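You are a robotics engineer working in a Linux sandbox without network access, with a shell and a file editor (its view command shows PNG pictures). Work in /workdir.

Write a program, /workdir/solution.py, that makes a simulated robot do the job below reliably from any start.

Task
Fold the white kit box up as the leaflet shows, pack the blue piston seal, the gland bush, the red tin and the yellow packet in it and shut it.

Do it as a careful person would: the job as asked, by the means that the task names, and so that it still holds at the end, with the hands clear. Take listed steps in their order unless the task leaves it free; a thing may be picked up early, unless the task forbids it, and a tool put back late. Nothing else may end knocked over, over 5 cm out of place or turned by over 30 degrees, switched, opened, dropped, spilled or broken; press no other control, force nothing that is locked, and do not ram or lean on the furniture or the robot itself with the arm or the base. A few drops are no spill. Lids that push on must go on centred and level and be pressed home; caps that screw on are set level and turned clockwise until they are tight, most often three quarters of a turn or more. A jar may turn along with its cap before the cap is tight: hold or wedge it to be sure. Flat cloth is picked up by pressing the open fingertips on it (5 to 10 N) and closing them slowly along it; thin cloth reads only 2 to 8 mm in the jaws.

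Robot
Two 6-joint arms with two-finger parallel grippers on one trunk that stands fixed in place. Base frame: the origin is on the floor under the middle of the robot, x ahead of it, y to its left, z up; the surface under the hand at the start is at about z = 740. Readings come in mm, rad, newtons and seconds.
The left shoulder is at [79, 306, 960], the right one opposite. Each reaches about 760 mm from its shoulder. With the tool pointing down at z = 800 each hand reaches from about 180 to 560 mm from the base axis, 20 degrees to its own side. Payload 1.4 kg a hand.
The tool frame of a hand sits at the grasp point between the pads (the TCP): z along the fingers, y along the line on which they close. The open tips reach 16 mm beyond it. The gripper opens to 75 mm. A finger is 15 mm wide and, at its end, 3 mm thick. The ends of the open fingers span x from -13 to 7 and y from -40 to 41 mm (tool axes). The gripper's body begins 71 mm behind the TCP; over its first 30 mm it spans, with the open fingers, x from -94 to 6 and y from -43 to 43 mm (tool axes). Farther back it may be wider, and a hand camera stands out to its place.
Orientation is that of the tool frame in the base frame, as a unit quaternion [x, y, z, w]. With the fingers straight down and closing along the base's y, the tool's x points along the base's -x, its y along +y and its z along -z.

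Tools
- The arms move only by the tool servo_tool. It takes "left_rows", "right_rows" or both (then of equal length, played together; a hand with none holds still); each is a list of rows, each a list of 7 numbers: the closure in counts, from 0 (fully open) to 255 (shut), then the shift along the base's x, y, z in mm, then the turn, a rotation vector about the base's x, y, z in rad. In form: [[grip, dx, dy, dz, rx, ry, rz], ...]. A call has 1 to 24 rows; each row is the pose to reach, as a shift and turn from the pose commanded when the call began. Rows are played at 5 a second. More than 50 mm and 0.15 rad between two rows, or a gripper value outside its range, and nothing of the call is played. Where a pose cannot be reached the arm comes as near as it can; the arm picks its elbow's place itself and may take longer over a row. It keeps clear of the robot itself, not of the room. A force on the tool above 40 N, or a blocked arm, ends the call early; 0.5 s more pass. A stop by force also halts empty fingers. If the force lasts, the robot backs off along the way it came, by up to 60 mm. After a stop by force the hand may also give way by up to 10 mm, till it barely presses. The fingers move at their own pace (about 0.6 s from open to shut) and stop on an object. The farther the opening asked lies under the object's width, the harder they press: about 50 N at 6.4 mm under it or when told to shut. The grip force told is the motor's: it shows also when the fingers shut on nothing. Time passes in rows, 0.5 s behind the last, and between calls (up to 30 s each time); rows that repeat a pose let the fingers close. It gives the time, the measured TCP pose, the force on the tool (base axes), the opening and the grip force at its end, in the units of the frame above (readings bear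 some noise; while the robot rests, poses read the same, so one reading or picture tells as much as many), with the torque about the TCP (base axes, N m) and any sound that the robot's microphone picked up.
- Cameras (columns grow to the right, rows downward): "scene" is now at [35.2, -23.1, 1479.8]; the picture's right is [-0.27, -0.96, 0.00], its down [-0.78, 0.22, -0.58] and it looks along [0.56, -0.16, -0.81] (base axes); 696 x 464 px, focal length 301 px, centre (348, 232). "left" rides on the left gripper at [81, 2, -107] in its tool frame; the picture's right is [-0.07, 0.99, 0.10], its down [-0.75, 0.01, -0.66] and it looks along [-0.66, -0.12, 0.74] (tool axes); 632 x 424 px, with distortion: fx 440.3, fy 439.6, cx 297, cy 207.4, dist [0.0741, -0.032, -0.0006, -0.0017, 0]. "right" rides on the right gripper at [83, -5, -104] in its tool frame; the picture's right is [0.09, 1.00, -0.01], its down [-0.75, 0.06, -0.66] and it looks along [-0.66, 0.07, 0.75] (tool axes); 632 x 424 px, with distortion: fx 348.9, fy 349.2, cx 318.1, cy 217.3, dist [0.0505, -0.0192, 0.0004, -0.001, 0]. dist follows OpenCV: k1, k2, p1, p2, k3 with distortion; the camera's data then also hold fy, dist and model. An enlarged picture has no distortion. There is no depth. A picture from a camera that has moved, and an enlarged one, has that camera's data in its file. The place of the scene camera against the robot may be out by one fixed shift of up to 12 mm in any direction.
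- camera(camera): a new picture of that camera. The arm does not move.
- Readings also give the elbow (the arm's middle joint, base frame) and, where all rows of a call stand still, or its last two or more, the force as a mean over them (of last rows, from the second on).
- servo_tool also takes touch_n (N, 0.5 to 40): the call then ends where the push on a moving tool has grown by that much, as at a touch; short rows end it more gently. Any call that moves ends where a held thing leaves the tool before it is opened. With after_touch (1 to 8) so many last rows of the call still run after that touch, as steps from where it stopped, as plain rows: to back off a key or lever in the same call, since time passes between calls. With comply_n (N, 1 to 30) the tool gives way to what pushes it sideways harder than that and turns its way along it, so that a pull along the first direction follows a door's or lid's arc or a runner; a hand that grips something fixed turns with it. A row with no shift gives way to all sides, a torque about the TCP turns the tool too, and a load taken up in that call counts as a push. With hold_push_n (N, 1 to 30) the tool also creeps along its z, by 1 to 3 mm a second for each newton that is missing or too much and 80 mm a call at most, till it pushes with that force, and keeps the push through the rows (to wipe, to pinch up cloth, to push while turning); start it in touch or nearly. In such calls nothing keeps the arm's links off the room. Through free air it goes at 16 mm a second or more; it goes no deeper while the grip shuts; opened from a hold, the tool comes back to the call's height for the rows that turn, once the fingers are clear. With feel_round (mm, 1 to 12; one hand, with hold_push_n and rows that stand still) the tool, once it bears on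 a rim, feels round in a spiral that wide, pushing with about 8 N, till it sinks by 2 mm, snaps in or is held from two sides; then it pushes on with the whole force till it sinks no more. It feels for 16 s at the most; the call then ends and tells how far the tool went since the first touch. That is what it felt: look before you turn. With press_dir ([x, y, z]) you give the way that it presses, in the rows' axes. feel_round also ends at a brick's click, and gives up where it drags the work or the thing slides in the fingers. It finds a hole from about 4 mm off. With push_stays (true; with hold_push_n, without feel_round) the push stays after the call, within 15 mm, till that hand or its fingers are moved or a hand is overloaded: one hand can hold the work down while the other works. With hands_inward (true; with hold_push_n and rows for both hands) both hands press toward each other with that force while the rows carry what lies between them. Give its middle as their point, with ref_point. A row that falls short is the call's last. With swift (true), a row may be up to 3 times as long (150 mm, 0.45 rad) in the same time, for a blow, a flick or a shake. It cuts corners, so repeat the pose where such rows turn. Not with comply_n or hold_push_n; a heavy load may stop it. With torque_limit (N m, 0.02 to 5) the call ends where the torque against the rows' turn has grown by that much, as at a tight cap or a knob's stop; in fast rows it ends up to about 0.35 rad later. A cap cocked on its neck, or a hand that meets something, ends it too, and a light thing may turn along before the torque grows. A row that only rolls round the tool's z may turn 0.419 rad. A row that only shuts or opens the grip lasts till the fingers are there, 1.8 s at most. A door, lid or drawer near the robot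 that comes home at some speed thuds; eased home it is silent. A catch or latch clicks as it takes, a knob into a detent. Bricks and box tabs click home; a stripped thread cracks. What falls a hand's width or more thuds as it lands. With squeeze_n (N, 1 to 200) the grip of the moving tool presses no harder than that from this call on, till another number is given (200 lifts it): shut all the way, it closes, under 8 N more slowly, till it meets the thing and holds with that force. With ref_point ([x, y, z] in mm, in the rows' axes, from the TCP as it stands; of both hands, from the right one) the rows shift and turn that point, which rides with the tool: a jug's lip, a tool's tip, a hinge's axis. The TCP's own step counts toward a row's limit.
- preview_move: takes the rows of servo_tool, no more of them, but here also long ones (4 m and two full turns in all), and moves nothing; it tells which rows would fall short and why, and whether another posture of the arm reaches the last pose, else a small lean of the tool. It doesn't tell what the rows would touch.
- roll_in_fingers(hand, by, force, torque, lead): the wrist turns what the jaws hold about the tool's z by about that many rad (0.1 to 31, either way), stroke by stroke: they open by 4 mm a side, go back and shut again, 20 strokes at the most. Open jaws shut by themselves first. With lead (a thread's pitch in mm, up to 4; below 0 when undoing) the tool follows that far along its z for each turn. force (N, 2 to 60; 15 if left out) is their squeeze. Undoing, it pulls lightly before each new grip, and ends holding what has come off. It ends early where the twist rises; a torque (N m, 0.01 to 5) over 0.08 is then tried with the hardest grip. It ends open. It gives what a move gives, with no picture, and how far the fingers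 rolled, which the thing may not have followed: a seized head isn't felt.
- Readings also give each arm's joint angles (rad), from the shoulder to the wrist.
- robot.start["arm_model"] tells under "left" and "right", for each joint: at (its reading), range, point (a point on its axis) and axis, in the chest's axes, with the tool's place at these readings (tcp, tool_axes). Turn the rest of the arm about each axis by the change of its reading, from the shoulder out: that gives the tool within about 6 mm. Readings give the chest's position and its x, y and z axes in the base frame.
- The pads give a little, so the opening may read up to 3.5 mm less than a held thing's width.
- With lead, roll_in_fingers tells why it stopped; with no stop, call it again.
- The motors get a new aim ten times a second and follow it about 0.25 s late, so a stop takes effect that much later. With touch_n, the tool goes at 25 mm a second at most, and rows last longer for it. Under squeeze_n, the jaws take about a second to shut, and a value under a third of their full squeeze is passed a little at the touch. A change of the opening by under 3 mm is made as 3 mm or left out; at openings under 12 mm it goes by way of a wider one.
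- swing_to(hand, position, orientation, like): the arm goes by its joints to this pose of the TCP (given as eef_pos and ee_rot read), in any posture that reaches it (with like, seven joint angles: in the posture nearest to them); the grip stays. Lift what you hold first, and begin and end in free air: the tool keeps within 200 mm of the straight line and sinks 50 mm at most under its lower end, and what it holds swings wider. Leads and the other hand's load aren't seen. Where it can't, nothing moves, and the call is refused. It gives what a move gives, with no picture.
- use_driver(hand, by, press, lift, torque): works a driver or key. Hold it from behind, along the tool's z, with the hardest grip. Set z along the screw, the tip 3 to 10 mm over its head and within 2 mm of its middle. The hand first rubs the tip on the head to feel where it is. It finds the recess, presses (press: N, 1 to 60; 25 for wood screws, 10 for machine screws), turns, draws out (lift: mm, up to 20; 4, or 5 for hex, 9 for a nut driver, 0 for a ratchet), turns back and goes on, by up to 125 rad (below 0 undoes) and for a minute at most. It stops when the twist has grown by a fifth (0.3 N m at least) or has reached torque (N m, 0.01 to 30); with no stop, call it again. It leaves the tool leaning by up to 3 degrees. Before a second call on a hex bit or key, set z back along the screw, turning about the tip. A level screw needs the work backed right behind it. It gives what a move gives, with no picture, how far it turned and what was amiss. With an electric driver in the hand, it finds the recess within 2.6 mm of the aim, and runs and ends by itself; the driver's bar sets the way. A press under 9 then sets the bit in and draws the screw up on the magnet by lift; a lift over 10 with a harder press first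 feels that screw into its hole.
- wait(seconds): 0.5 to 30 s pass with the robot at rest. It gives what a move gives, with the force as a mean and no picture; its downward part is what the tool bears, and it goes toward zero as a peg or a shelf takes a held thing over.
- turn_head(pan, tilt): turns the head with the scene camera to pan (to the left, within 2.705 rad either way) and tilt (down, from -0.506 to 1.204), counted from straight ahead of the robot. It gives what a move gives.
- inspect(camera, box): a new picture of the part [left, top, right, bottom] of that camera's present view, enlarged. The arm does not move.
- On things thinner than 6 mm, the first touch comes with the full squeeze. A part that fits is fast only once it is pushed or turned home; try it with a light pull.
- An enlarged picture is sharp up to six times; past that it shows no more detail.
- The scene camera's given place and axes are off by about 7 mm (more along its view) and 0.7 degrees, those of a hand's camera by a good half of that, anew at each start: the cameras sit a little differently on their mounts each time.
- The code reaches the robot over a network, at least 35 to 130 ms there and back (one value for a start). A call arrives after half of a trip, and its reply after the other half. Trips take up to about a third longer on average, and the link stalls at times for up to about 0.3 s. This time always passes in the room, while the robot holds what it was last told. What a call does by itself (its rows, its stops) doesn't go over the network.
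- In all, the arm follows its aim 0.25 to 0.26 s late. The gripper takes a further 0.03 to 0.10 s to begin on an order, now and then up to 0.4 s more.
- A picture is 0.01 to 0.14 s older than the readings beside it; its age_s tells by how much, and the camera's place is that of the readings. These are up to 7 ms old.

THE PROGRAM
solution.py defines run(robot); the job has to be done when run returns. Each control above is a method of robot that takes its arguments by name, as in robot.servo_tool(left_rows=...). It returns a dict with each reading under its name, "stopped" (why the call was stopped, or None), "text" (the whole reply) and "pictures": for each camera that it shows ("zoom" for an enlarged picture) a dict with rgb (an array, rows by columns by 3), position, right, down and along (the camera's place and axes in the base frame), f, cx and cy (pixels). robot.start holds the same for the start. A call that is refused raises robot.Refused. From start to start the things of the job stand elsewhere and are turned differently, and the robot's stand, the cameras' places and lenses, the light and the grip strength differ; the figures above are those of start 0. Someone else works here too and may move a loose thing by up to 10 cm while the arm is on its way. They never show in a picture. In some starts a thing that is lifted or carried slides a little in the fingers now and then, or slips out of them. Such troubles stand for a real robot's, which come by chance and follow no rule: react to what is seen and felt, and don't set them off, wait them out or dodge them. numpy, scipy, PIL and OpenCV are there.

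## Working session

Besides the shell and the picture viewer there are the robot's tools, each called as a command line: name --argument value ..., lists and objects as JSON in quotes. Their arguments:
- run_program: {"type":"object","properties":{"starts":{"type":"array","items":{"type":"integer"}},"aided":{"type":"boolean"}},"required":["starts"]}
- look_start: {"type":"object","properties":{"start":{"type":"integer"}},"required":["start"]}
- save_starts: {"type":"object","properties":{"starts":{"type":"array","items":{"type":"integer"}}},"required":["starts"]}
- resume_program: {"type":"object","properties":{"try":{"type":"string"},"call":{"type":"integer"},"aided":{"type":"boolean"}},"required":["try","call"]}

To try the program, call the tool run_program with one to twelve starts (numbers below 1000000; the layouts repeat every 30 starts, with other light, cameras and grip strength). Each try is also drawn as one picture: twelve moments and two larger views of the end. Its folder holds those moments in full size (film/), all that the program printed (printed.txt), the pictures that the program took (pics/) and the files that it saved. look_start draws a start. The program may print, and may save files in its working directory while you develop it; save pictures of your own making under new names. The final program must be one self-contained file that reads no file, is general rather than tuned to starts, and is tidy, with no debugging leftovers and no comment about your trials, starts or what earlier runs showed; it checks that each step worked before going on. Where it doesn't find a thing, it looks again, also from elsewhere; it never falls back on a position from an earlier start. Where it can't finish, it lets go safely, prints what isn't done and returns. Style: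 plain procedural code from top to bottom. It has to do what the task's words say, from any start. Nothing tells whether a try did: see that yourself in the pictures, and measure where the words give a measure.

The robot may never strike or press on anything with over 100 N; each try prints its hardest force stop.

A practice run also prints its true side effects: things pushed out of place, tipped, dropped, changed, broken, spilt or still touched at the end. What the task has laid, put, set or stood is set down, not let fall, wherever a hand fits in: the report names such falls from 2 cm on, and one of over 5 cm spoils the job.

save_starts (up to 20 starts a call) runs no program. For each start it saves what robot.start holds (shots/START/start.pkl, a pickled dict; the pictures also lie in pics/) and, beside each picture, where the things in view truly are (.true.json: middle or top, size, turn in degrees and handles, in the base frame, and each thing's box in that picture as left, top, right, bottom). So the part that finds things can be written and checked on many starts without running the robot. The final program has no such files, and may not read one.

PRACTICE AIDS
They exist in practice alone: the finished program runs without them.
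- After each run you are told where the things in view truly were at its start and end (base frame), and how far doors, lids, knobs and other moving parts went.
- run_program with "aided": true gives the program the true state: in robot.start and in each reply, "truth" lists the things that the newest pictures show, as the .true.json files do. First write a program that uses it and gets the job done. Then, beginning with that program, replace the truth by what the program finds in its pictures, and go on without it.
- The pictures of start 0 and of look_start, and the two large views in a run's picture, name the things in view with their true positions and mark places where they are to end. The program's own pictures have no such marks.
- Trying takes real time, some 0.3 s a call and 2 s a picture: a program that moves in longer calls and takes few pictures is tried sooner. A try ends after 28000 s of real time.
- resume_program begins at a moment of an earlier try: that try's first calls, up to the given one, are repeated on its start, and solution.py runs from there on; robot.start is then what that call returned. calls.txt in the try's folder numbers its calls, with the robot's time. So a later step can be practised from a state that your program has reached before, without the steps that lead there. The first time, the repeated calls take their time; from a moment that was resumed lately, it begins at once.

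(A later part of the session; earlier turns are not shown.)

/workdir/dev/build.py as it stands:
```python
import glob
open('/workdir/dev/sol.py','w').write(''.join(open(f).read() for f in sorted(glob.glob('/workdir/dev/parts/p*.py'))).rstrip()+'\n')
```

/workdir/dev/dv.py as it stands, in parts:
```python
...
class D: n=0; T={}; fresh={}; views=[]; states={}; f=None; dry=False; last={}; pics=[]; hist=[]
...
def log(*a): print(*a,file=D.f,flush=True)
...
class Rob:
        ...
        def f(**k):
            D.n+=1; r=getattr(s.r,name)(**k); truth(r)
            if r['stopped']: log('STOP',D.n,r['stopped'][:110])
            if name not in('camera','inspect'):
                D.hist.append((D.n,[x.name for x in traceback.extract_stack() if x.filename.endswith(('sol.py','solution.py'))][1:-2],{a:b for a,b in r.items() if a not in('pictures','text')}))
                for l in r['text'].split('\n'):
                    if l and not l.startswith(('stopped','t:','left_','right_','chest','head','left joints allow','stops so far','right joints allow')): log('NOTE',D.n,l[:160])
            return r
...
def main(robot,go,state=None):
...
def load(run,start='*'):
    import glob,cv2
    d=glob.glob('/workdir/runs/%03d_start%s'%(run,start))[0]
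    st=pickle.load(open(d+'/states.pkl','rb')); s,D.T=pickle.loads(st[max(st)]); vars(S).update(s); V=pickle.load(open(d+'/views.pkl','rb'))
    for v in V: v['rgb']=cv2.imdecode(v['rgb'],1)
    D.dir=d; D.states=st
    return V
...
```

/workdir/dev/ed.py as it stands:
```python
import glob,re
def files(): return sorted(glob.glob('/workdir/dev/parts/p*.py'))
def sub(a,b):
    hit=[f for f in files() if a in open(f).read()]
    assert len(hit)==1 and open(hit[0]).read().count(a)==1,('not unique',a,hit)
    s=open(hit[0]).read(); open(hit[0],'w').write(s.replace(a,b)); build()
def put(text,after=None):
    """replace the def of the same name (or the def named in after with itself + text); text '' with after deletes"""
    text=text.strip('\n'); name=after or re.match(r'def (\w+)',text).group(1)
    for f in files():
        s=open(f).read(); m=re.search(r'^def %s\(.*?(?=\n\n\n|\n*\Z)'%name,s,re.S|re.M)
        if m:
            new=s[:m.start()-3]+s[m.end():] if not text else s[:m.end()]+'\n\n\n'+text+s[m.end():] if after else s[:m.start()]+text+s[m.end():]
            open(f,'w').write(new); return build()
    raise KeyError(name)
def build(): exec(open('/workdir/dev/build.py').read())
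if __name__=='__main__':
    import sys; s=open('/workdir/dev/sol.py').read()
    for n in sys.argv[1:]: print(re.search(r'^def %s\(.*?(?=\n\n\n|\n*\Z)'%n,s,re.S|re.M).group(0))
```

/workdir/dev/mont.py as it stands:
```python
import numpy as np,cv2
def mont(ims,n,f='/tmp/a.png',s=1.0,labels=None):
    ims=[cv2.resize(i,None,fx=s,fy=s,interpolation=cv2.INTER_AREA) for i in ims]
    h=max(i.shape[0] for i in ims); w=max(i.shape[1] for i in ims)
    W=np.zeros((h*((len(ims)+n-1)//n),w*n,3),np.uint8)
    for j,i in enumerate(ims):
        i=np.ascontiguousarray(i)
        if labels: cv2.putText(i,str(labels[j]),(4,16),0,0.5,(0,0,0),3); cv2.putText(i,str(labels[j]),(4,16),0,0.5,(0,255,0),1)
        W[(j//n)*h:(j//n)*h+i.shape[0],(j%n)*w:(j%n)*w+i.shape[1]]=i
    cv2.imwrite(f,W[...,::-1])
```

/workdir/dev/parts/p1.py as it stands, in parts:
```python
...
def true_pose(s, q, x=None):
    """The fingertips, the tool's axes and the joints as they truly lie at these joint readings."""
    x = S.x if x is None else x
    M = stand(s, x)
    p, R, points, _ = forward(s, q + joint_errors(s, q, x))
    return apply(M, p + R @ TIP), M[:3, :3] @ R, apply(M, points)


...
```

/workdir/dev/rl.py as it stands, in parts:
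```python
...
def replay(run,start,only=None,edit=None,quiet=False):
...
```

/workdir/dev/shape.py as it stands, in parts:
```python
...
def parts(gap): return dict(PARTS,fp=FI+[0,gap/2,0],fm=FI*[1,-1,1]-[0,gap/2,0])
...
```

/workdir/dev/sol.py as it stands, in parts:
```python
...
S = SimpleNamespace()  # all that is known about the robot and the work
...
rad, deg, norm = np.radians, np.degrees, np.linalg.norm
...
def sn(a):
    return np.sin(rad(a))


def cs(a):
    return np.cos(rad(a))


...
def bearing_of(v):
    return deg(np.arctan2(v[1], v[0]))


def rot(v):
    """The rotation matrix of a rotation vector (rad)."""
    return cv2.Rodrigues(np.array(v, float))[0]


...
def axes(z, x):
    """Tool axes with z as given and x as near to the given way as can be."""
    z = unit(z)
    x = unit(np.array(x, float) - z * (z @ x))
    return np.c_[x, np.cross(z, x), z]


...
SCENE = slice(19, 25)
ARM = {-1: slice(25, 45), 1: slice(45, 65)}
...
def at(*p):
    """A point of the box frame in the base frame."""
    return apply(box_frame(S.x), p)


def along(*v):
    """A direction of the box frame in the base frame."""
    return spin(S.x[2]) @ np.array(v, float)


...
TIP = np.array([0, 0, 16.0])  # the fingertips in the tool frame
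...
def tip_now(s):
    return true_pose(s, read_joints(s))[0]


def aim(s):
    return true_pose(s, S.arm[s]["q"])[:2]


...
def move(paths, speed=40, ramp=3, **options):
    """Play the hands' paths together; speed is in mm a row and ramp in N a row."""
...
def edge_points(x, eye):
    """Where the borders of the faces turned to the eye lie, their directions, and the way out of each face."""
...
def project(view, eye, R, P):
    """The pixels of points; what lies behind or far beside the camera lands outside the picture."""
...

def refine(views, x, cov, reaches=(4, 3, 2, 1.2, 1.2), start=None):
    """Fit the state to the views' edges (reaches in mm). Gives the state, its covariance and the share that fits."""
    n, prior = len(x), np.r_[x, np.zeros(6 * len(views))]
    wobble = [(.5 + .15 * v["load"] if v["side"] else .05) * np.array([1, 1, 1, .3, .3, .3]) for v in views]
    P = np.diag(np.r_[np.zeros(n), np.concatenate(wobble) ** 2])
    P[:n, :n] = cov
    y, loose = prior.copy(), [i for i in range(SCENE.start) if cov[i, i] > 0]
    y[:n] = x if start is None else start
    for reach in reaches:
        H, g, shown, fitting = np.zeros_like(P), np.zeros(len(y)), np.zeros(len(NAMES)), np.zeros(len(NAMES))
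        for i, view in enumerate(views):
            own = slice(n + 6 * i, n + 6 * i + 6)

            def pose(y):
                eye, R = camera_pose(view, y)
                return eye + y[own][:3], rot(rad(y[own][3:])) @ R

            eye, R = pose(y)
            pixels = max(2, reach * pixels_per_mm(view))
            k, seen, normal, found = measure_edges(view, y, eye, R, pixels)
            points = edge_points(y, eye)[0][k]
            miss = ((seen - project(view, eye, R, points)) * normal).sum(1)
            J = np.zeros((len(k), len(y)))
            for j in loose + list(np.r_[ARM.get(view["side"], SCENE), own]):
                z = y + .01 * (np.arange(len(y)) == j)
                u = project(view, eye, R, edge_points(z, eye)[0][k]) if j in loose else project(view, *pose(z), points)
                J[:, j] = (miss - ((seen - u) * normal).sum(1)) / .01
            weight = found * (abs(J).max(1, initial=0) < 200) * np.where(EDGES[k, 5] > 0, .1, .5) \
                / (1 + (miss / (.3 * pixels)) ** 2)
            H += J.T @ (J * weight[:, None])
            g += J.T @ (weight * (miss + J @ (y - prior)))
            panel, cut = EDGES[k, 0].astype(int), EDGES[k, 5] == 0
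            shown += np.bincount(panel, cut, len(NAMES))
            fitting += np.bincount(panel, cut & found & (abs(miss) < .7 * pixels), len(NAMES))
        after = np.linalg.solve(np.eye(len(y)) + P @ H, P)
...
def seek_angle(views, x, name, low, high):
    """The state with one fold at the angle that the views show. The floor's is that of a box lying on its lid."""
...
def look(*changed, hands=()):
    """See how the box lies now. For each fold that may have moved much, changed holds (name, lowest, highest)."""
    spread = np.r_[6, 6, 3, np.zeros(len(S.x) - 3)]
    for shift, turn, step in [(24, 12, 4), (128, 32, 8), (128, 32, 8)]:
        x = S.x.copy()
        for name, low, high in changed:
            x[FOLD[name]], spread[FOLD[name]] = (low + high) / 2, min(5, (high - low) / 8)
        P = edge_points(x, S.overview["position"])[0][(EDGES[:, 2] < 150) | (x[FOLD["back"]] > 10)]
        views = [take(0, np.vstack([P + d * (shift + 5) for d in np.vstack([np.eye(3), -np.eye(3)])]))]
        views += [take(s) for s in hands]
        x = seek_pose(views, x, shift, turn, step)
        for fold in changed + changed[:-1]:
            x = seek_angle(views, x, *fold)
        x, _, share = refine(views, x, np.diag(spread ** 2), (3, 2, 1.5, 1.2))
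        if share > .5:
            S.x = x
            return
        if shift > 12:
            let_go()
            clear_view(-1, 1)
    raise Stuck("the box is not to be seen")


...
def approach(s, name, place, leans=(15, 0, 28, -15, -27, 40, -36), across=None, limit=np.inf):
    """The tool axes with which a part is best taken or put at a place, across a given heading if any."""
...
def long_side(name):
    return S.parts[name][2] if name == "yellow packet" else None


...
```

resume_program --try "067_start24" --call 146 --aided true

```text
start 24: the program ran to its end; ended at 250 s after 8 calls; force stops 0; side effects: sk box is still touched; picture: runs/069_start24/film.png
truly, at the start (base frame, mm): white kit box middle [436.0, 140.0, 737.0], turned -72.0 degrees; blue piston seal middle [426.0, 407.0, 745.0], turned -107.0 degrees; white kit box inside top [438.0, 141.0, 739.0], turned -72.0 degrees; gland bush middle [540.0, -82.0, 745.0], turned 10.0 degrees; red tin middle [683.0, -3.0, 745.0], turned 155.0 degrees; yellow packet middle [521.0, 332.0, 745.0], turned 76.0 degrees; white kit box left front ear middle [309.0, 214.0, 737.0], turned to -0.0 degrees (shut 90.0, open 0.0); white kit box left side middle [403.0, 244.0, 737.0], turned to 0.0 degrees (shut 90.0, open 0.0); white kit box front wall middle [344.0, 111.0, 737.0], turned to -0.0 degrees (shut 90.0, open 0.0); white kit box wall top middle [319.0, 103.0, 737.0], turned to -0.0 degrees (shut 90.0, open 0.0); white kit box inner wall middle [295.0, 95.0, 737.0], turned to 0.0 degrees (shut 90.0, open 0.0); white kit box left back ear middle [495.0, 273.0, 737.0], turned to 0.0 degrees (shut 90.0, open 0.0); white kit box back wall middle [529.0, 170.0, 737.0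], turned to -0.0 degrees (shut 90.0, open 0.0); white kit box right front ear middle [375.0, 6.0, 737.0], turned to -0.0 degrees (shut 90.0, open 0.0); white kit box right side middle [469.0, 36.0, 737.0], turned to 0.0 degrees (shut 90.0, open 0.0); white kit box left lid wing middle [589.0, 292.0, 737.0], turned to 0.0 degrees (shut 90.0, open 0.0)
truly, at the end (base frame, mm): white kit box middle [440.0, 30.0, 737.0], turned -89.0 degrees; blue piston seal middle [426.0, 407.0, 745.0], turned -107.0 degrees; white kit box inside top [441.0, 30.0, 739.0], turned -89.0 degrees; gland bush middle [443.0, -213.0, 745.0], turned -1.0 degrees; red tin middle [360.0, 334.0, 745.0], turned -173.0 degrees; yellow packet middle [521.0, 332.0, 745.0], turned 76.0 degrees; white kit box right side middle [441.0, -79.0, 738.0], turned to 0.1 degrees (shut 90.0, open 0.0); white kit box left side middle [438.0, 140.0, 738.0], turned to 0.0 degrees (shut 90.0, open 0.0); white kit box front wall middle [343.0, 29.0, 738.0], turned to 0.0 degrees (shut 90.0, open 0.0); white kit box back wall middle [536.0, 32.0, 738.0], turned to 0.0 degrees (shut 90.0, open 0.0); white kit box wall top middle [317.0, 29.0, 738.0], turned to 0.0 degrees (shut 90.0, open 0.0); white kit box right front ear middle [342.0, -80.0, 738.0], turned to 0.0 degrees (shut 90.0, open 0.0); white kit box right back ear middle [537.0, -77.0, 738.0], turned to 0.0 degrees (shut 90.0, open 0.0); white kit box left back ear middle [534.0, 141.0, 738.0], turned to 0.0 degrees (shut 90.0, open 0.0); white kit box left front ear middle [339.0, 138.0, 738.0], turned to 0.0 degrees (shut 90.0, open 0.0); white kit box inner wall middle [291.0, 28.0, 738.0], turned to 0.0 degrees (shut 90.0, open 0.0)
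truly, parts that move: white kit box left front ear turns from 90 (shut) to 0 (open) degrees: -0 at the start, -0 to -0 on the way, 0 at the end; white kit box left side turns from 90 (shut) to 0 (open) degrees: 0 at the start, 0 to 8.1 on the way, 0 at the end; white kit box front wall turns from 90 (shut) to 0 (open) degrees: -0 at the start, -0 to -0 on the way, 0 at the end; white kit box wall top turns from 90 (shut) to 0 (open) degrees: -0 at the start, -0 to -0 on the way, 0 at the end; white kit box inner wall turns from 90 (shut) to 0 (open) degrees: 0 at the start, 0 to 0 on the way, 0 at the end; white kit box left back ear turns from 90 (shut) to 0 (open) degrees: 0 at the start, 0 to 0 on the way, 0 at the end; white kit box back wall turns from 90 (shut) to 0 (open) degrees: -0 at the start, -0 to -0 on the way, 0 at the end; white kit box right front ear turns from 90 (shut) to 0 (open) degrees: -0 at the start, -0 to -0 on the way, 0 at the end
```

```bash
cd /workdir && cut -c1-95 runs/069_start24/log.txt
```

```text
[0. 0. 0.] [-7.1 -4.8 -1.2] z [14.8 -0.7] x [0.3] F [-1.8 -0.7  0.8] L 0.0 [ 0.1 -0.1  0.6  0.1
[ 8.  0. -3.] [ 5.6 -2.3 -1.4] z [15.8 -0.4] x [0.1] F [-7.3 -3.7  2.5] L 0.0 [ 0.3  0.3  0.2 -
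[16.  0. -5.] [ 8.5 -1.7 -1.2] z [16.2 -0.2] x [0.2] F [-13.6  -0.6   2.9] L 0.0 [ 0.6  0.2  0.
[16.  0.  0.] [ 8.8 -1.6 -0.3] z [16.3 -0.2] x [0.2] F [-15.1  -3.2  -0.2] L 0.0 [ 0.5  0.1  0.
[16.  0.  4.] [ 9.2 -1.3  1.4] z [16.3 -0.3] x [0.2] F [-14.6  -1.4   0.2] L 1.6 [ 0.6  0.1 -0.
[16.  0.  7.] [ 9.4 -0.6  4.2] z [16.3 -0.2] x [0.4] F [-15.2   0.4  -1.4] L 4.3 [ 0.6 -0.3 -0.
[16.  0.  9.] [ 9.8 -0.6  6.9] z [16.4 -0.6] x [0.2] F [-15.8  -2.2  -2.6] L 8.1 [ 0.6 -0.2 -1.
[16.  0. 10.] [93.3  1.8 47.7] z [32.3 -0.2] x [-3.] F [ 0.7 -1.6 -0.8] L 0.0 [  4.9  -2.2  -1.
154 end real14 t250 [440, 30, -89, 0] 
```

```bash
cd /workdir && cat > solution.py <<'E'
import sys; sys.path.insert(0,'/workdir/dev')
import sol,dv
from dv import *
from sol import above,placed,upright,bearing_of,shoulder,Z,rise,travel,unit,along,at,axes,sn,cs,aim,move,rot,rad,deg
def run(robot): main(robot,go,('067_start24',146))
def go():
    s=-1; out,crease=along(s,0,0),at(s*86.5,0,0); length=44.5
    tip, Q, push = *aim(-s), S.arm[-s]["push"]
    def step(*path):
        move({s: list(path), -s: [(tip, Q, None, push - (p[3] * [.4, .4, 0] if len(p) > 3 else 0)) for p in path]})
    for tilt,side,twist in [(15,0,0),(8,0,0),(3,0,0),(-3,0,0),(24,0,0),(8,8,0),(8,-8,0),(8,0,15),(8,0,-15)]:
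        R = axes(-out * sn(tilt) - Z * cs(tilt)+along(0,sn(side),0), along(sn(twist),-cs(twist),0))
        origin = crease - 10 * R[:, 1] * np.sign(R[:, 1] @ out); edge = origin + out * length
        step((edge+14*out+30*Z,R,20),*[(edge + 10 * out + z * Z, R, 20) for z in (20, 12, 6)],(edge + 7 * out, R),*[(edge + d * out, R, 20, -f * out - 3 * Z) for d, f in [(7, 0), (5,0),(0, 2), (0, 4),(0,6), (0, 8),(0,8)]])
        o=[]
        for up in (-4,2,4,5,6,7,8,9,10,11,12,13): 
            step((edge, R, 20, -8*out+up*Z)); d=sol.tip_now(s)-edge; L=D.T['left side']['now']
            if d@out<-25: o.append('slip %.1f'%L); break
            o.append('%.1f(%.1f)'%(L,d[2]-44.5*sn(L)))
            if L>11: step((edge,R,20,-8*out),(edge+10*out,R)); break
        log(tilt,side,twist,*o)
E
```

```text
(no output)
```

resume_program --try "067_start24" --call 146 --aided true

```text
start 24: the program ran to its end; ended at 336 s after 82 calls; force stops 0; side effects: sk box is still touched; picture: runs/070_start24/film.png
truly, at the start (base frame, mm): white kit box middle [436.0, 140.0, 737.0], turned -72.0 degrees; blue piston seal middle [426.0, 407.0, 745.0], turned -107.0 degrees; white kit box inside top [438.0, 141.0, 739.0], turned -72.0 degrees; gland bush middle [540.0, -82.0, 745.0], turned 10.0 degrees; red tin middle [683.0, -3.0, 745.0], turned 155.0 degrees; yellow packet middle [521.0, 332.0, 745.0], turned 76.0 degrees; white kit box left front ear middle [309.0, 214.0, 737.0], turned to -0.0 degrees (shut 90.0, open 0.0); white kit box left side middle [403.0, 244.0, 737.0], turned to 0.0 degrees (shut 90.0, open 0.0); white kit box front wall middle [344.0, 111.0, 737.0], turned to -0.0 degrees (shut 90.0, open 0.0); white kit box wall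 top middle [319.0, 103.0, 737.0], turned to -0.0 degrees (shut 90.0, open 0.0); white kit box inner wall middle [295.0, 95.0, 737.0], turned to 0.0 degrees (shut 90.0, open 0.0); white kit box left back ear middle [495.0, 273.0, 737.0], turned to 0.0 degrees (shut 90.0, open 0.0); white kit box back wall middle [529.0, 170.0, 737.0], turned to -0.0 degrees (shut 90.0, open 0.0); white kit box right front ear middle [375.0, 6.0, 737.0], turned to -0.0 degrees (shut 90.0, open 0.0); white kit box right side middle [469.0, 36.0, 737.0], turned to 0.0 degrees (shut 90.0, open 0.0); white kit box left lid wing middle [589.0, 292.0, 737.0], turned to 0.0 degrees (shut 90.0, open 0.0)
truly, at the end (base frame, mm): white kit box middle [440.0, 30.0, 737.0], turned -89.0 degrees; white kit box inside top [441.0, 30.0, 739.0], turned -89.0 degrees; gland bush middle [443.0, -213.0, 745.0], turned -1.0 degrees; red tin middle [360.0, 334.0, 745.0], turned -173.0 degrees; yellow packet middle [521.0, 332.0, 745.0], turned 76.0 degrees; white kit box left side middle [438.0, 139.0, 737.0], turned to -0.0 degrees (shut 90.0, open 0.0); white kit box right side middle [441.0, -79.0, 738.0], turned to 0.1 degrees (shut 90.0, open 0.0); white kit box front wall middle [343.0, 29.0, 738.0], turned to 0.0 degrees (shut 90.0, open 0.0); white kit box left back ear middle [535.0, 140.0, 738.0], turned to 0.1 degrees (shut 90.0, open 0.0); white kit box back wall middle [536.0, 31.0, 737.0], turned to 0.0 degrees (shut 90.0, open 0.0); white kit box left front ear middle [339.0, 138.0, 738.0], turned to 0.0 degrees (shut 90.0, open 0.0); white kit box wall top middle [317.0, 28.0, 738.0], turned to 0.0 degrees (shut 90.0, open 0.0); white kit box right front ear middle [342.0, -80.0, 738.0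], turned to 0.0 degrees (shut 90.0, open 0.0); white kit box right back ear middle [537.0, -78.0, 738.0], turned to 0.0 degrees (shut 90.0, open 0.0); white kit box inner wall middle [292.0, 28.0, 738.0], turned to -0.0 degrees (shut 90.0, open 0.0); white kit box left lid wing middle [630.0, 131.0, 738.0], turned to 0.0 degrees (shut 90.0, open 0.0)
truly, parts that move: white kit box left front ear turns from 90 (shut) to 0 (open) degrees: -0 at the start, -0 to -0 on the way, 0 at the end; white kit box left side turns from 90 (shut) to 0 (open) degrees: 0 at the start, 0 to 11.8 on the way, -0 at the end; white kit box front wall turns from 90 (shut) to 0 (open) degrees: -0 at the start, -0 to -0 on the way, 0 at the end; white kit box wall top turns from 90 (shut) to 0 (open) degrees: -0 at the start, -0 to -0 on the way, 0 at the end; white kit box inner wall turns from 90 (shut) to 0 (open) degrees: 0 at the start, 0 to 0 on the way, -0 at the end; white kit box left back ear turns from 90 (shut) to 0 (open) degrees: 0 at the start, 0 to 0.1 on the way, 0.1 at the end; white kit box back wall turns from 90 (shut) to 0 (open) degrees: -0 at the start, -0 to -0 on the way, 0 at the end; white kit box right front ear turns from 90 (shut) to 0 (open) degrees: -0 at the start, -0 to -0 on the way, 0 at the end
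```

```bash
cd /workdir && cut -c1-195 runs/070_start24/log.txt
```

```text
15 0 0 -0.0(-1.8) 0.1(-0.6) 0.8(-0.3) 2.6(-0.4) 3.7(-0.0) 4.6(0.3) 5.7(0.1) 8.0(0.6) slip 0.0
8 0 0 -0.0(-2.1) 1.8(-1.2) 2.2(-0.8) 3.0(-0.9) 5.9(-0.9) 5.9(-0.7) 6.0(-0.4) 7.2(-0.4) 10.1(-0.5) 11.8(0.2)
3 0 0 -0.0(-0.8) 1.4(-0.0) slip 0.6
-3 0 0 slip -0.0
24 0 0 0.0(-1.2) 0.0(-0.1) 0.0(0.3) 0.1(0.5) 1.0(0.8) 1.6(0.7) 4.4(0.9) 6.3(1.0) 8.3(1.3) slip -0.0
8 8 0 -0.0(-0.9) 1.6(-0.1) 1.9(0.2) 1.9(0.3) 2.3(0.4) 2.4(0.4) 3.0(0.4) 5.4(0.8) 6.5(0.8) 8.0(0.9) slip -0.0
8 -8 0 -0.0(-1.5) 0.0(-0.2) 0.0(0.1) 1.1(0.2) 4.5(-0.0) 4.7(0.2) 7.7(0.2) 9.1(0.5) 10.9(0.8) slip 0.0
8 0 15 0.1(-2.0) 0.7(-0.8) 0.7(-0.6) 0.8(-0.5) 1.1(-0.7) 2.9(-0.4) 5.8(-0.4) 8.8(-0.3) slip -0.0
8 0 -15 -0.0(-2.0) 1.2(-1.1) 2.5(-0.9) 2.5(-0.7) 2.5(-0.6) 4.7(-0.1) 5.1(-0.4) 8.5(-0.4) slip -0.0
228 end real130 t336 [440, 30, -89, 0] 
```

```bash
cd /workdir && for n in 24 4 6; do python3 - $n <<'E'
import sys; sys.path.insert(0,'dev')
import rl; rl.replay(67,sys.argv[1],quiet=True)
E
done; python3 dev/rl.py 67 24 256,363,412
```

```text
24 258 FAIL 0.40 [ 2.2 -2.   0.7] ; 24 275 FAIL 0.41 [ 2.6 -2.3  0.5] ; 24 292 FAIL 0.31 [ 2.5 -2.8  1.3] T2/12 ; 24 310 FAIL 0.38 [ 5.3 -0.8  0.5] ; 24 328 FAIL 0.27 [ 2.4 -4.7  0.7] ; 24 365 FAIL 0.40 [ 3.5 -3.3 -0.1] T101/86 ; 24 412 FAIL 0.45 [-13.4  -0.7  -0.3] rock34 ; 24 435 FAIL 0.08 [15.5 -9.9  1.9] LW79/55 rock35 ; 
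4 299 FAIL 0.35 [ -1.  -10.2  -2.4] ; 4 333  0.63 [-3.9 -6.8 -0. ] T97/84 ; 4 354  0.80 [-2.9 -5.8 -0.5] LW62/55 ; 4 369 FAIL 0.46 [-18.2  -6.   -0.6] rock33 ; 
6 216 FAIL 0.43 [-6.2  8.4 -0.3] ; 6 234 FAIL 0.50 [-4.   8.8  0.2] ; 6 273 FAIL 0.47 [-6.3  7.5  0.7] T102/86 ; 6 355 FAIL 0.50 [-15.7   6.4   0.6] RW104/93 rock31 ; 
24 365 FAIL 0.40 [ 3.5 -3.3 -0.1] F88/89 T101/86 I90/93 ; 24 412 FAIL 0.45 [-13.4  -0.7  -0.3] rock34 ; 
```

View /tmp/a.png

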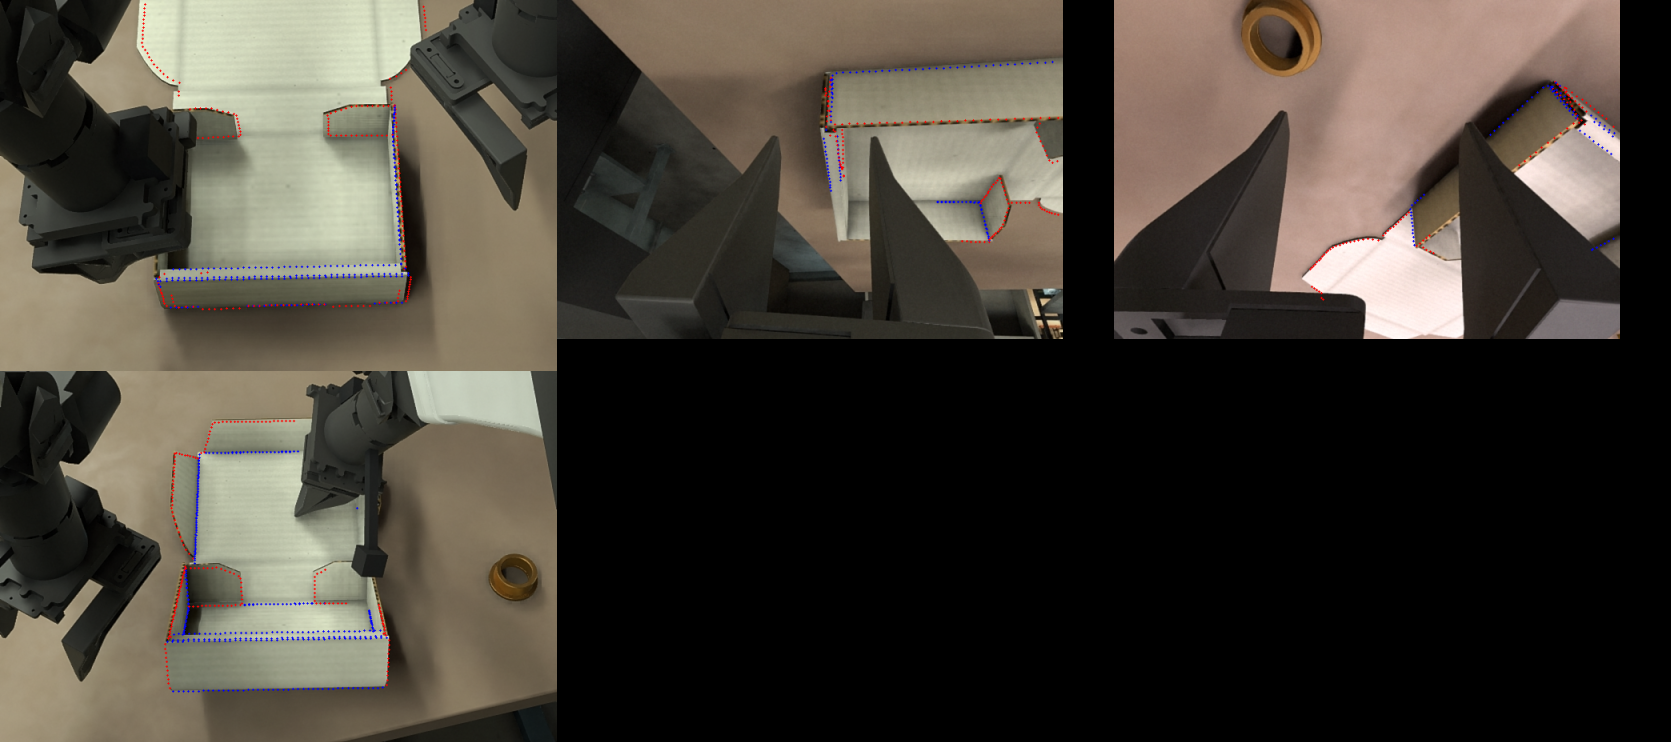

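```bash
cd /workdir && python3 - <<'E'
import sys; sys.path.insert(0,'dev')
import rl,mont,functools
rl.mont=lambda ims,n,s: mont.mont(ims,4,s=.62)
rl.replay(67,'24',[258,292,310,328])
E
```

```text
24 258 FAIL 0.40 [ 2.2 -2.   0.7] T-6/0 ; 24 292 FAIL 0.31 [ 2.5 -2.8  1.3] T2/12 ; 24 310 FAIL 0.38 [ 5.3 -0.8  0.5] F15/15 T23/18 ; 24 328 FAIL 0.27 [ 2.4 -4.7  0.7] F41/42 T25/18 ; 
```

View /tmp/a.png

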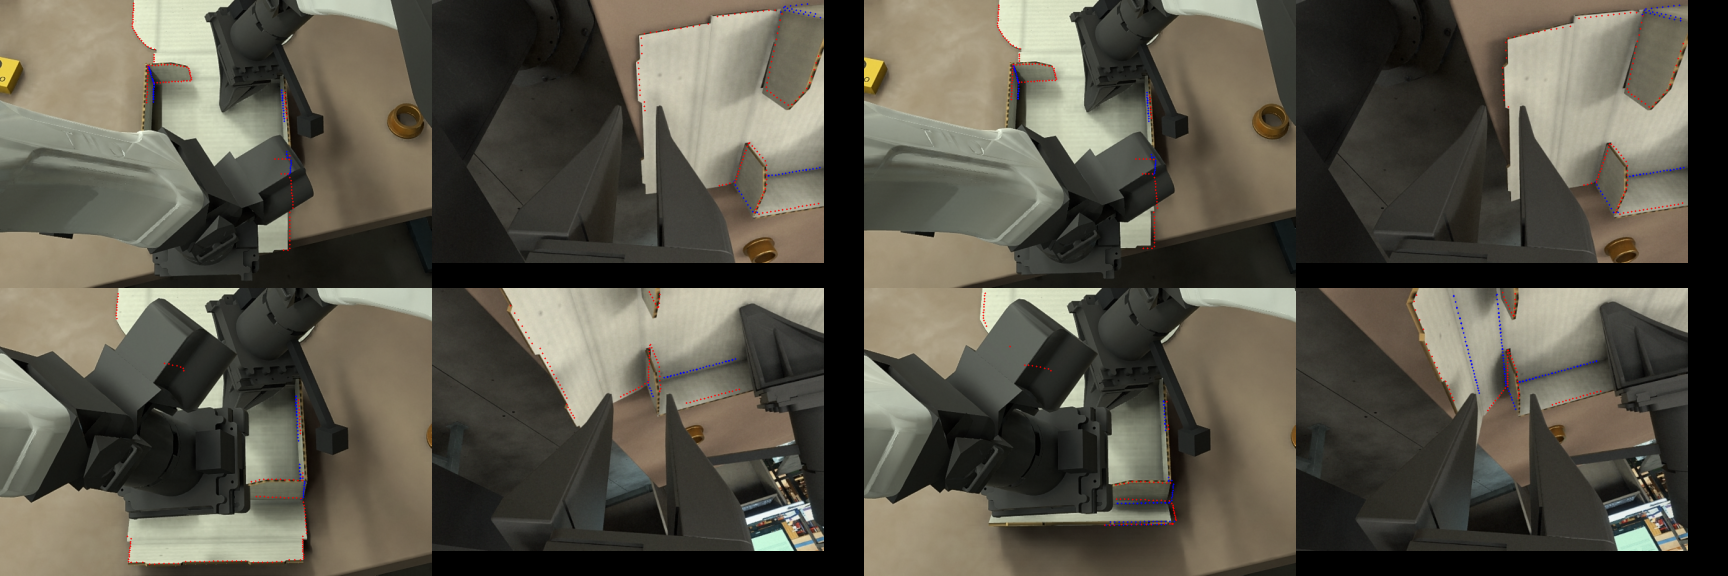

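```bash
cd /workdir && cat > /tmp/e.py <<'E'
import sys; sys.path.insert(0,'/workdir/dev')
from ed import *
put('''
def camera_pose(view, x, wobble=None):
    """The true place and axes of the camera that took a view; its wobble is what is off in this view alone."""
    s, wobble = view["side"], view.get("wobble", np.zeros(6)) if wobble is None else wobble
    if s:
        (tip, R, _), c = true_pose(s, view["q"], x), x[ARM[s]]
        eye, R = tip + R @ (S.mount[s][0] - TIP + c[11:14]), R @ rot(rad(c[14:17])) @ S.mount[s][1]
    else:
        eye, R = view["position"] + x[SCENE][:3], rot(rad(x[SCENE][3:])) @ view["axes"]
    return eye + wobble[:3], rot(rad(wobble[3:])) @ R
''')
sub("def refine(views, x, cov, reaches=(4, 3, 2, 1.2, 1.2), start=None):","def refine(views, x, cov, reaches=(4, 3, 2, 1.2, 1.2), start=None, play=.5):")
sub('''wobble = [(.5 + .15 * v["load"] if v["side"] else .05) *''','''wobble = [(play + .15 * v["load"] if v["side"] else .05) *''')
sub('''    y, loose = prior.copy(), [i for i in range(SCENE.start) if cov[i, i] > 0]
    y[:n] = x if start is None else start
''','''    y = np.concatenate([x if start is None else start] + [v.get("wobble", np.zeros(6)) for v in views])
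    loose = [i for i in range(SCENE.start) if cov[i, i] > 0]
''')
sub('''            own = slice(n + 6 * i, n + 6 * i + 6)

            def pose(y):
                eye, R = camera_pose(view, y)
                return eye + y[own][:3], rot(rad(y[own][3:])) @ R

            eye, R = pose(y)
''','''            own = slice(n + 6 * i, n + 6 * i + 6)
            view["wobble"] = y[own]
            eye, R = camera_pose(view, y)
''')
sub('''                u = project(view, eye, R, edge_points(z, eye)[0][k]) if j in loose else project(view, *pose(z), points)
''','''                if j in loose:
                    u = project(view, eye, R, edge_points(z, eye)[0][k])
                else:
                    u = project(view, *camera_pose(view, z, z[own]), points)
''')
sub('''        for fold in changed + changed[:-1]:
            x = seek_angle(views, x, *fold)
        x, _, share = refine(views, x, np.diag(spread ** 2), (3, 2, 1.5, 1.2))
''','''        for reaches in [(6, 4, 3), (2.5, 2, 2)]:
            for fold in changed:
                x = seek_angle(views, x, *fold)
            x, _, share = refine(views, x, np.diag(spread ** 2), reaches, play=2)
''')
E
python3 /tmp/e.py; cat > /tmp/t4.py <<'E'
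import sys,io,contextlib,re; sys.path.insert(0,'/workdir/dev')
import rl,numpy as np,time
for a in sys.argv[1:]:
    r,n=a.split('_'); f=io.StringIO(); t=time.time()
    with contextlib.redirect_stdout(f): rl.replay(int(r),n)
    L=[l.strip() for l in f.getvalue().split(' ; ') if l.strip()]
    G=np.array([[float(x) for x in re.search(r'\[(.*?)\]',l).group(1).split()] for l in L]); G-=np.median(G,0); o=[]
    for l,g in zip(L,G):
        sh=float(re.search(r' (\d\.\d\d) ',l).group(1)); bad=[m.group(0) for m in re.finditer(r'[A-Za-z]+(-?\d+)/(-?\d+)',l) if abs(int(m.group(1))-int(m.group(2)))>6]
        off=abs(g*[('rock' not in l),1,2]).max()>2.5
        if sh<.6 or bad or off: o.append('%s %.2f %s%s'%(l.split()[1],sh,' '.join(bad),g.round() if off else ''))
    print(a,'%.1fs'%((time.time()-t)/len(L)),'; '.join(o))
E
echo 67_24 67_4 67_6 67_14 67_18 65_16 | xargs -P2 -n3 python3 /tmp/t4.py
```

```text
67_14 1.3s 273 0.45 ; 310 0.72 T96/86
67_18 1.0s 159 0.80 LF1/90
65_16 1.2s 178 0.63 T32/19; 196 0.61 T29/19; 221 0.71 T98/87; 253 0.71 B49/85; 258 0.18 [ -6. -65.  35.]
67_24 1.2s 310 0.62 T25/18; 328 0.45 T27/18; 365 0.70 T93/86; 435 0.17 LW78/55[ 12. -10.   2.]
67_4 1.3s 299 0.40 [ 1. -3. -1.]; 333 0.65 I102/95
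67_6 1.0s 216 0.78 T32/20; 234 0.63 T29/19; 273 0.64 T99/86; 334 0.76 LW100/93; 355 0.69 RW104/93
```

```bash
cd /workdir && python3 - <<'E'
import sys; sys.path.insert(0,'dev')
import dv,sol,pickle
from sol import *
from mont import mont
ims=[]
for n,name,c in [('6','blue piston seal',395),('14','yellow packet',391)]:
    V=dv.load(67,n); print(S.parts[name][:3], [(v['n'],v['side']) for v in V if c<v['n']<c+25])
    R=approach(-1,name,S.parts[name],(0,-15,-27,-36),long_side(name)); print(R is not None and (bearing_of(-R[:,0]),deg(np.arcsin(-R[2,0]))))
    ims+=[v['rgb'] for v in V if c<v['n']<c+25 and v['side']==-1][:1]+[v['rgb'] for v in V if c<v['n']<c+25 and v['side']==0 and v['f']<400][:1]
mont(ims,4,s=.62)
last=None
for n,st,r in pickle.load(open(dv.D.dir+'/hist.pkl','rb')):
    for t in r['truth']:
        if t['name']=='leaflet' and t['centre']!=last: last=t['centre']; print(n,st[-4:],last,r['left_eef_pos'])
E
grep -E "put|close" runs/067_start14/log.txt | head -8
```

```text
[183.3 506.9 118.1] [(400, -1), (406, 0), (407, 0), (410, -1), (416, 0), (417, 0)]
(np.float64(-0.8159938752717754), np.float64(-26.999999999908844))
[175.9 349.9 153.4] [(399, 0), (400, 0), (402, 0), (405, -1), (406, 1), (413, -1), (414, 1)]
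False
1 ['go', 'run', 'survey', 'clear_view'] [595.0, 466.0, 873.0] [217.9, 518.8, 974.6]
103 ['slide', 'stand_back', 'travel', 'go'] [601.0, 467.0, 873.0] [345.0, 320.5, 875.5]
254 ['fold_box', 'put_front_up', 'look', 'clear_view'] [608.0, 491.0, 873.0] [241.7, 387.1, 961.8]
36 close g [-20.3   2.2] [135.0, 38.14, 0.82, 0.87, 44.19, 0.79, 2.22]
50 put [ 352.   328.  -174.5] [363. 316. -13.]
56 close b [-21.2 -12.5] [135.0, -154.23, 0.46, 0.3, 49.5, 0.82, 1.52]
69 put [ 356.  -304.   179.2] [ 353. -313.   53.]
75 close r [-21.2  -3.7] [180.0, 8.6, 0.97, 0.11, 50.0, 0.8, 1.31]
87 put [ 304.  -224.  -132.7] [ 304. -235.  -16.]
```

View /tmp/a.png

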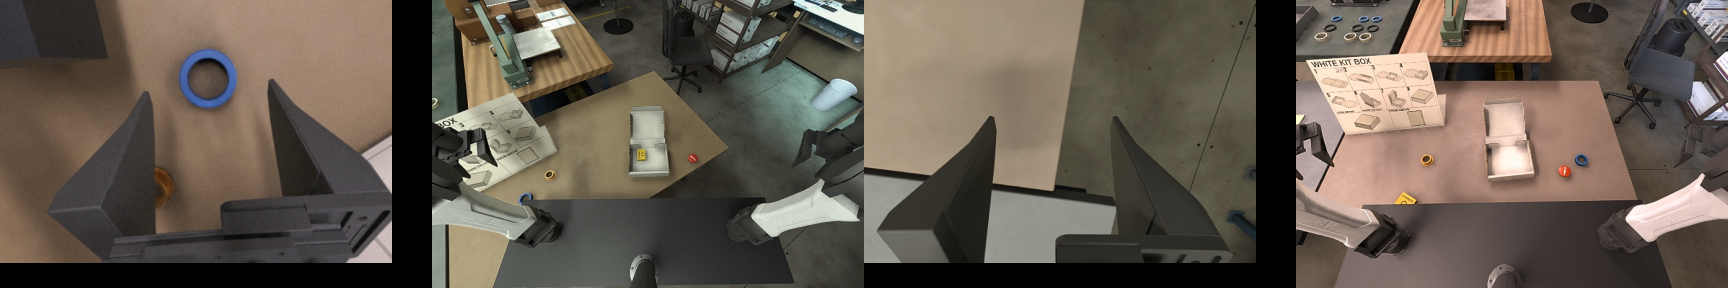

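```bash
cd /workdir && wc -l dev/parts/*.py && ls dev
```

```text
  359 dev/parts/p1.py
  298 dev/parts/p2.py
  115 dev/parts/p3.py
  369 dev/parts/p4.py
  168 dev/parts/p5.py
  102 dev/parts/p6.py
   57 dev/parts/p7.py
  164 dev/parts/p8.py
   35 dev/parts/p9.py
 1667 total
H.npy
__pycache__
build.py
bx.py
col.py
dr.py
dry.py
dv.py
ed.py
full.py
hh.py
hs.py
kin.py
lay.py
lg.py
mo.py
mont.py
old_roll.txt
opt.py
parts
rl.py
shape.py
sol.py
st.py
v.py
vis0.py
vv.py
```

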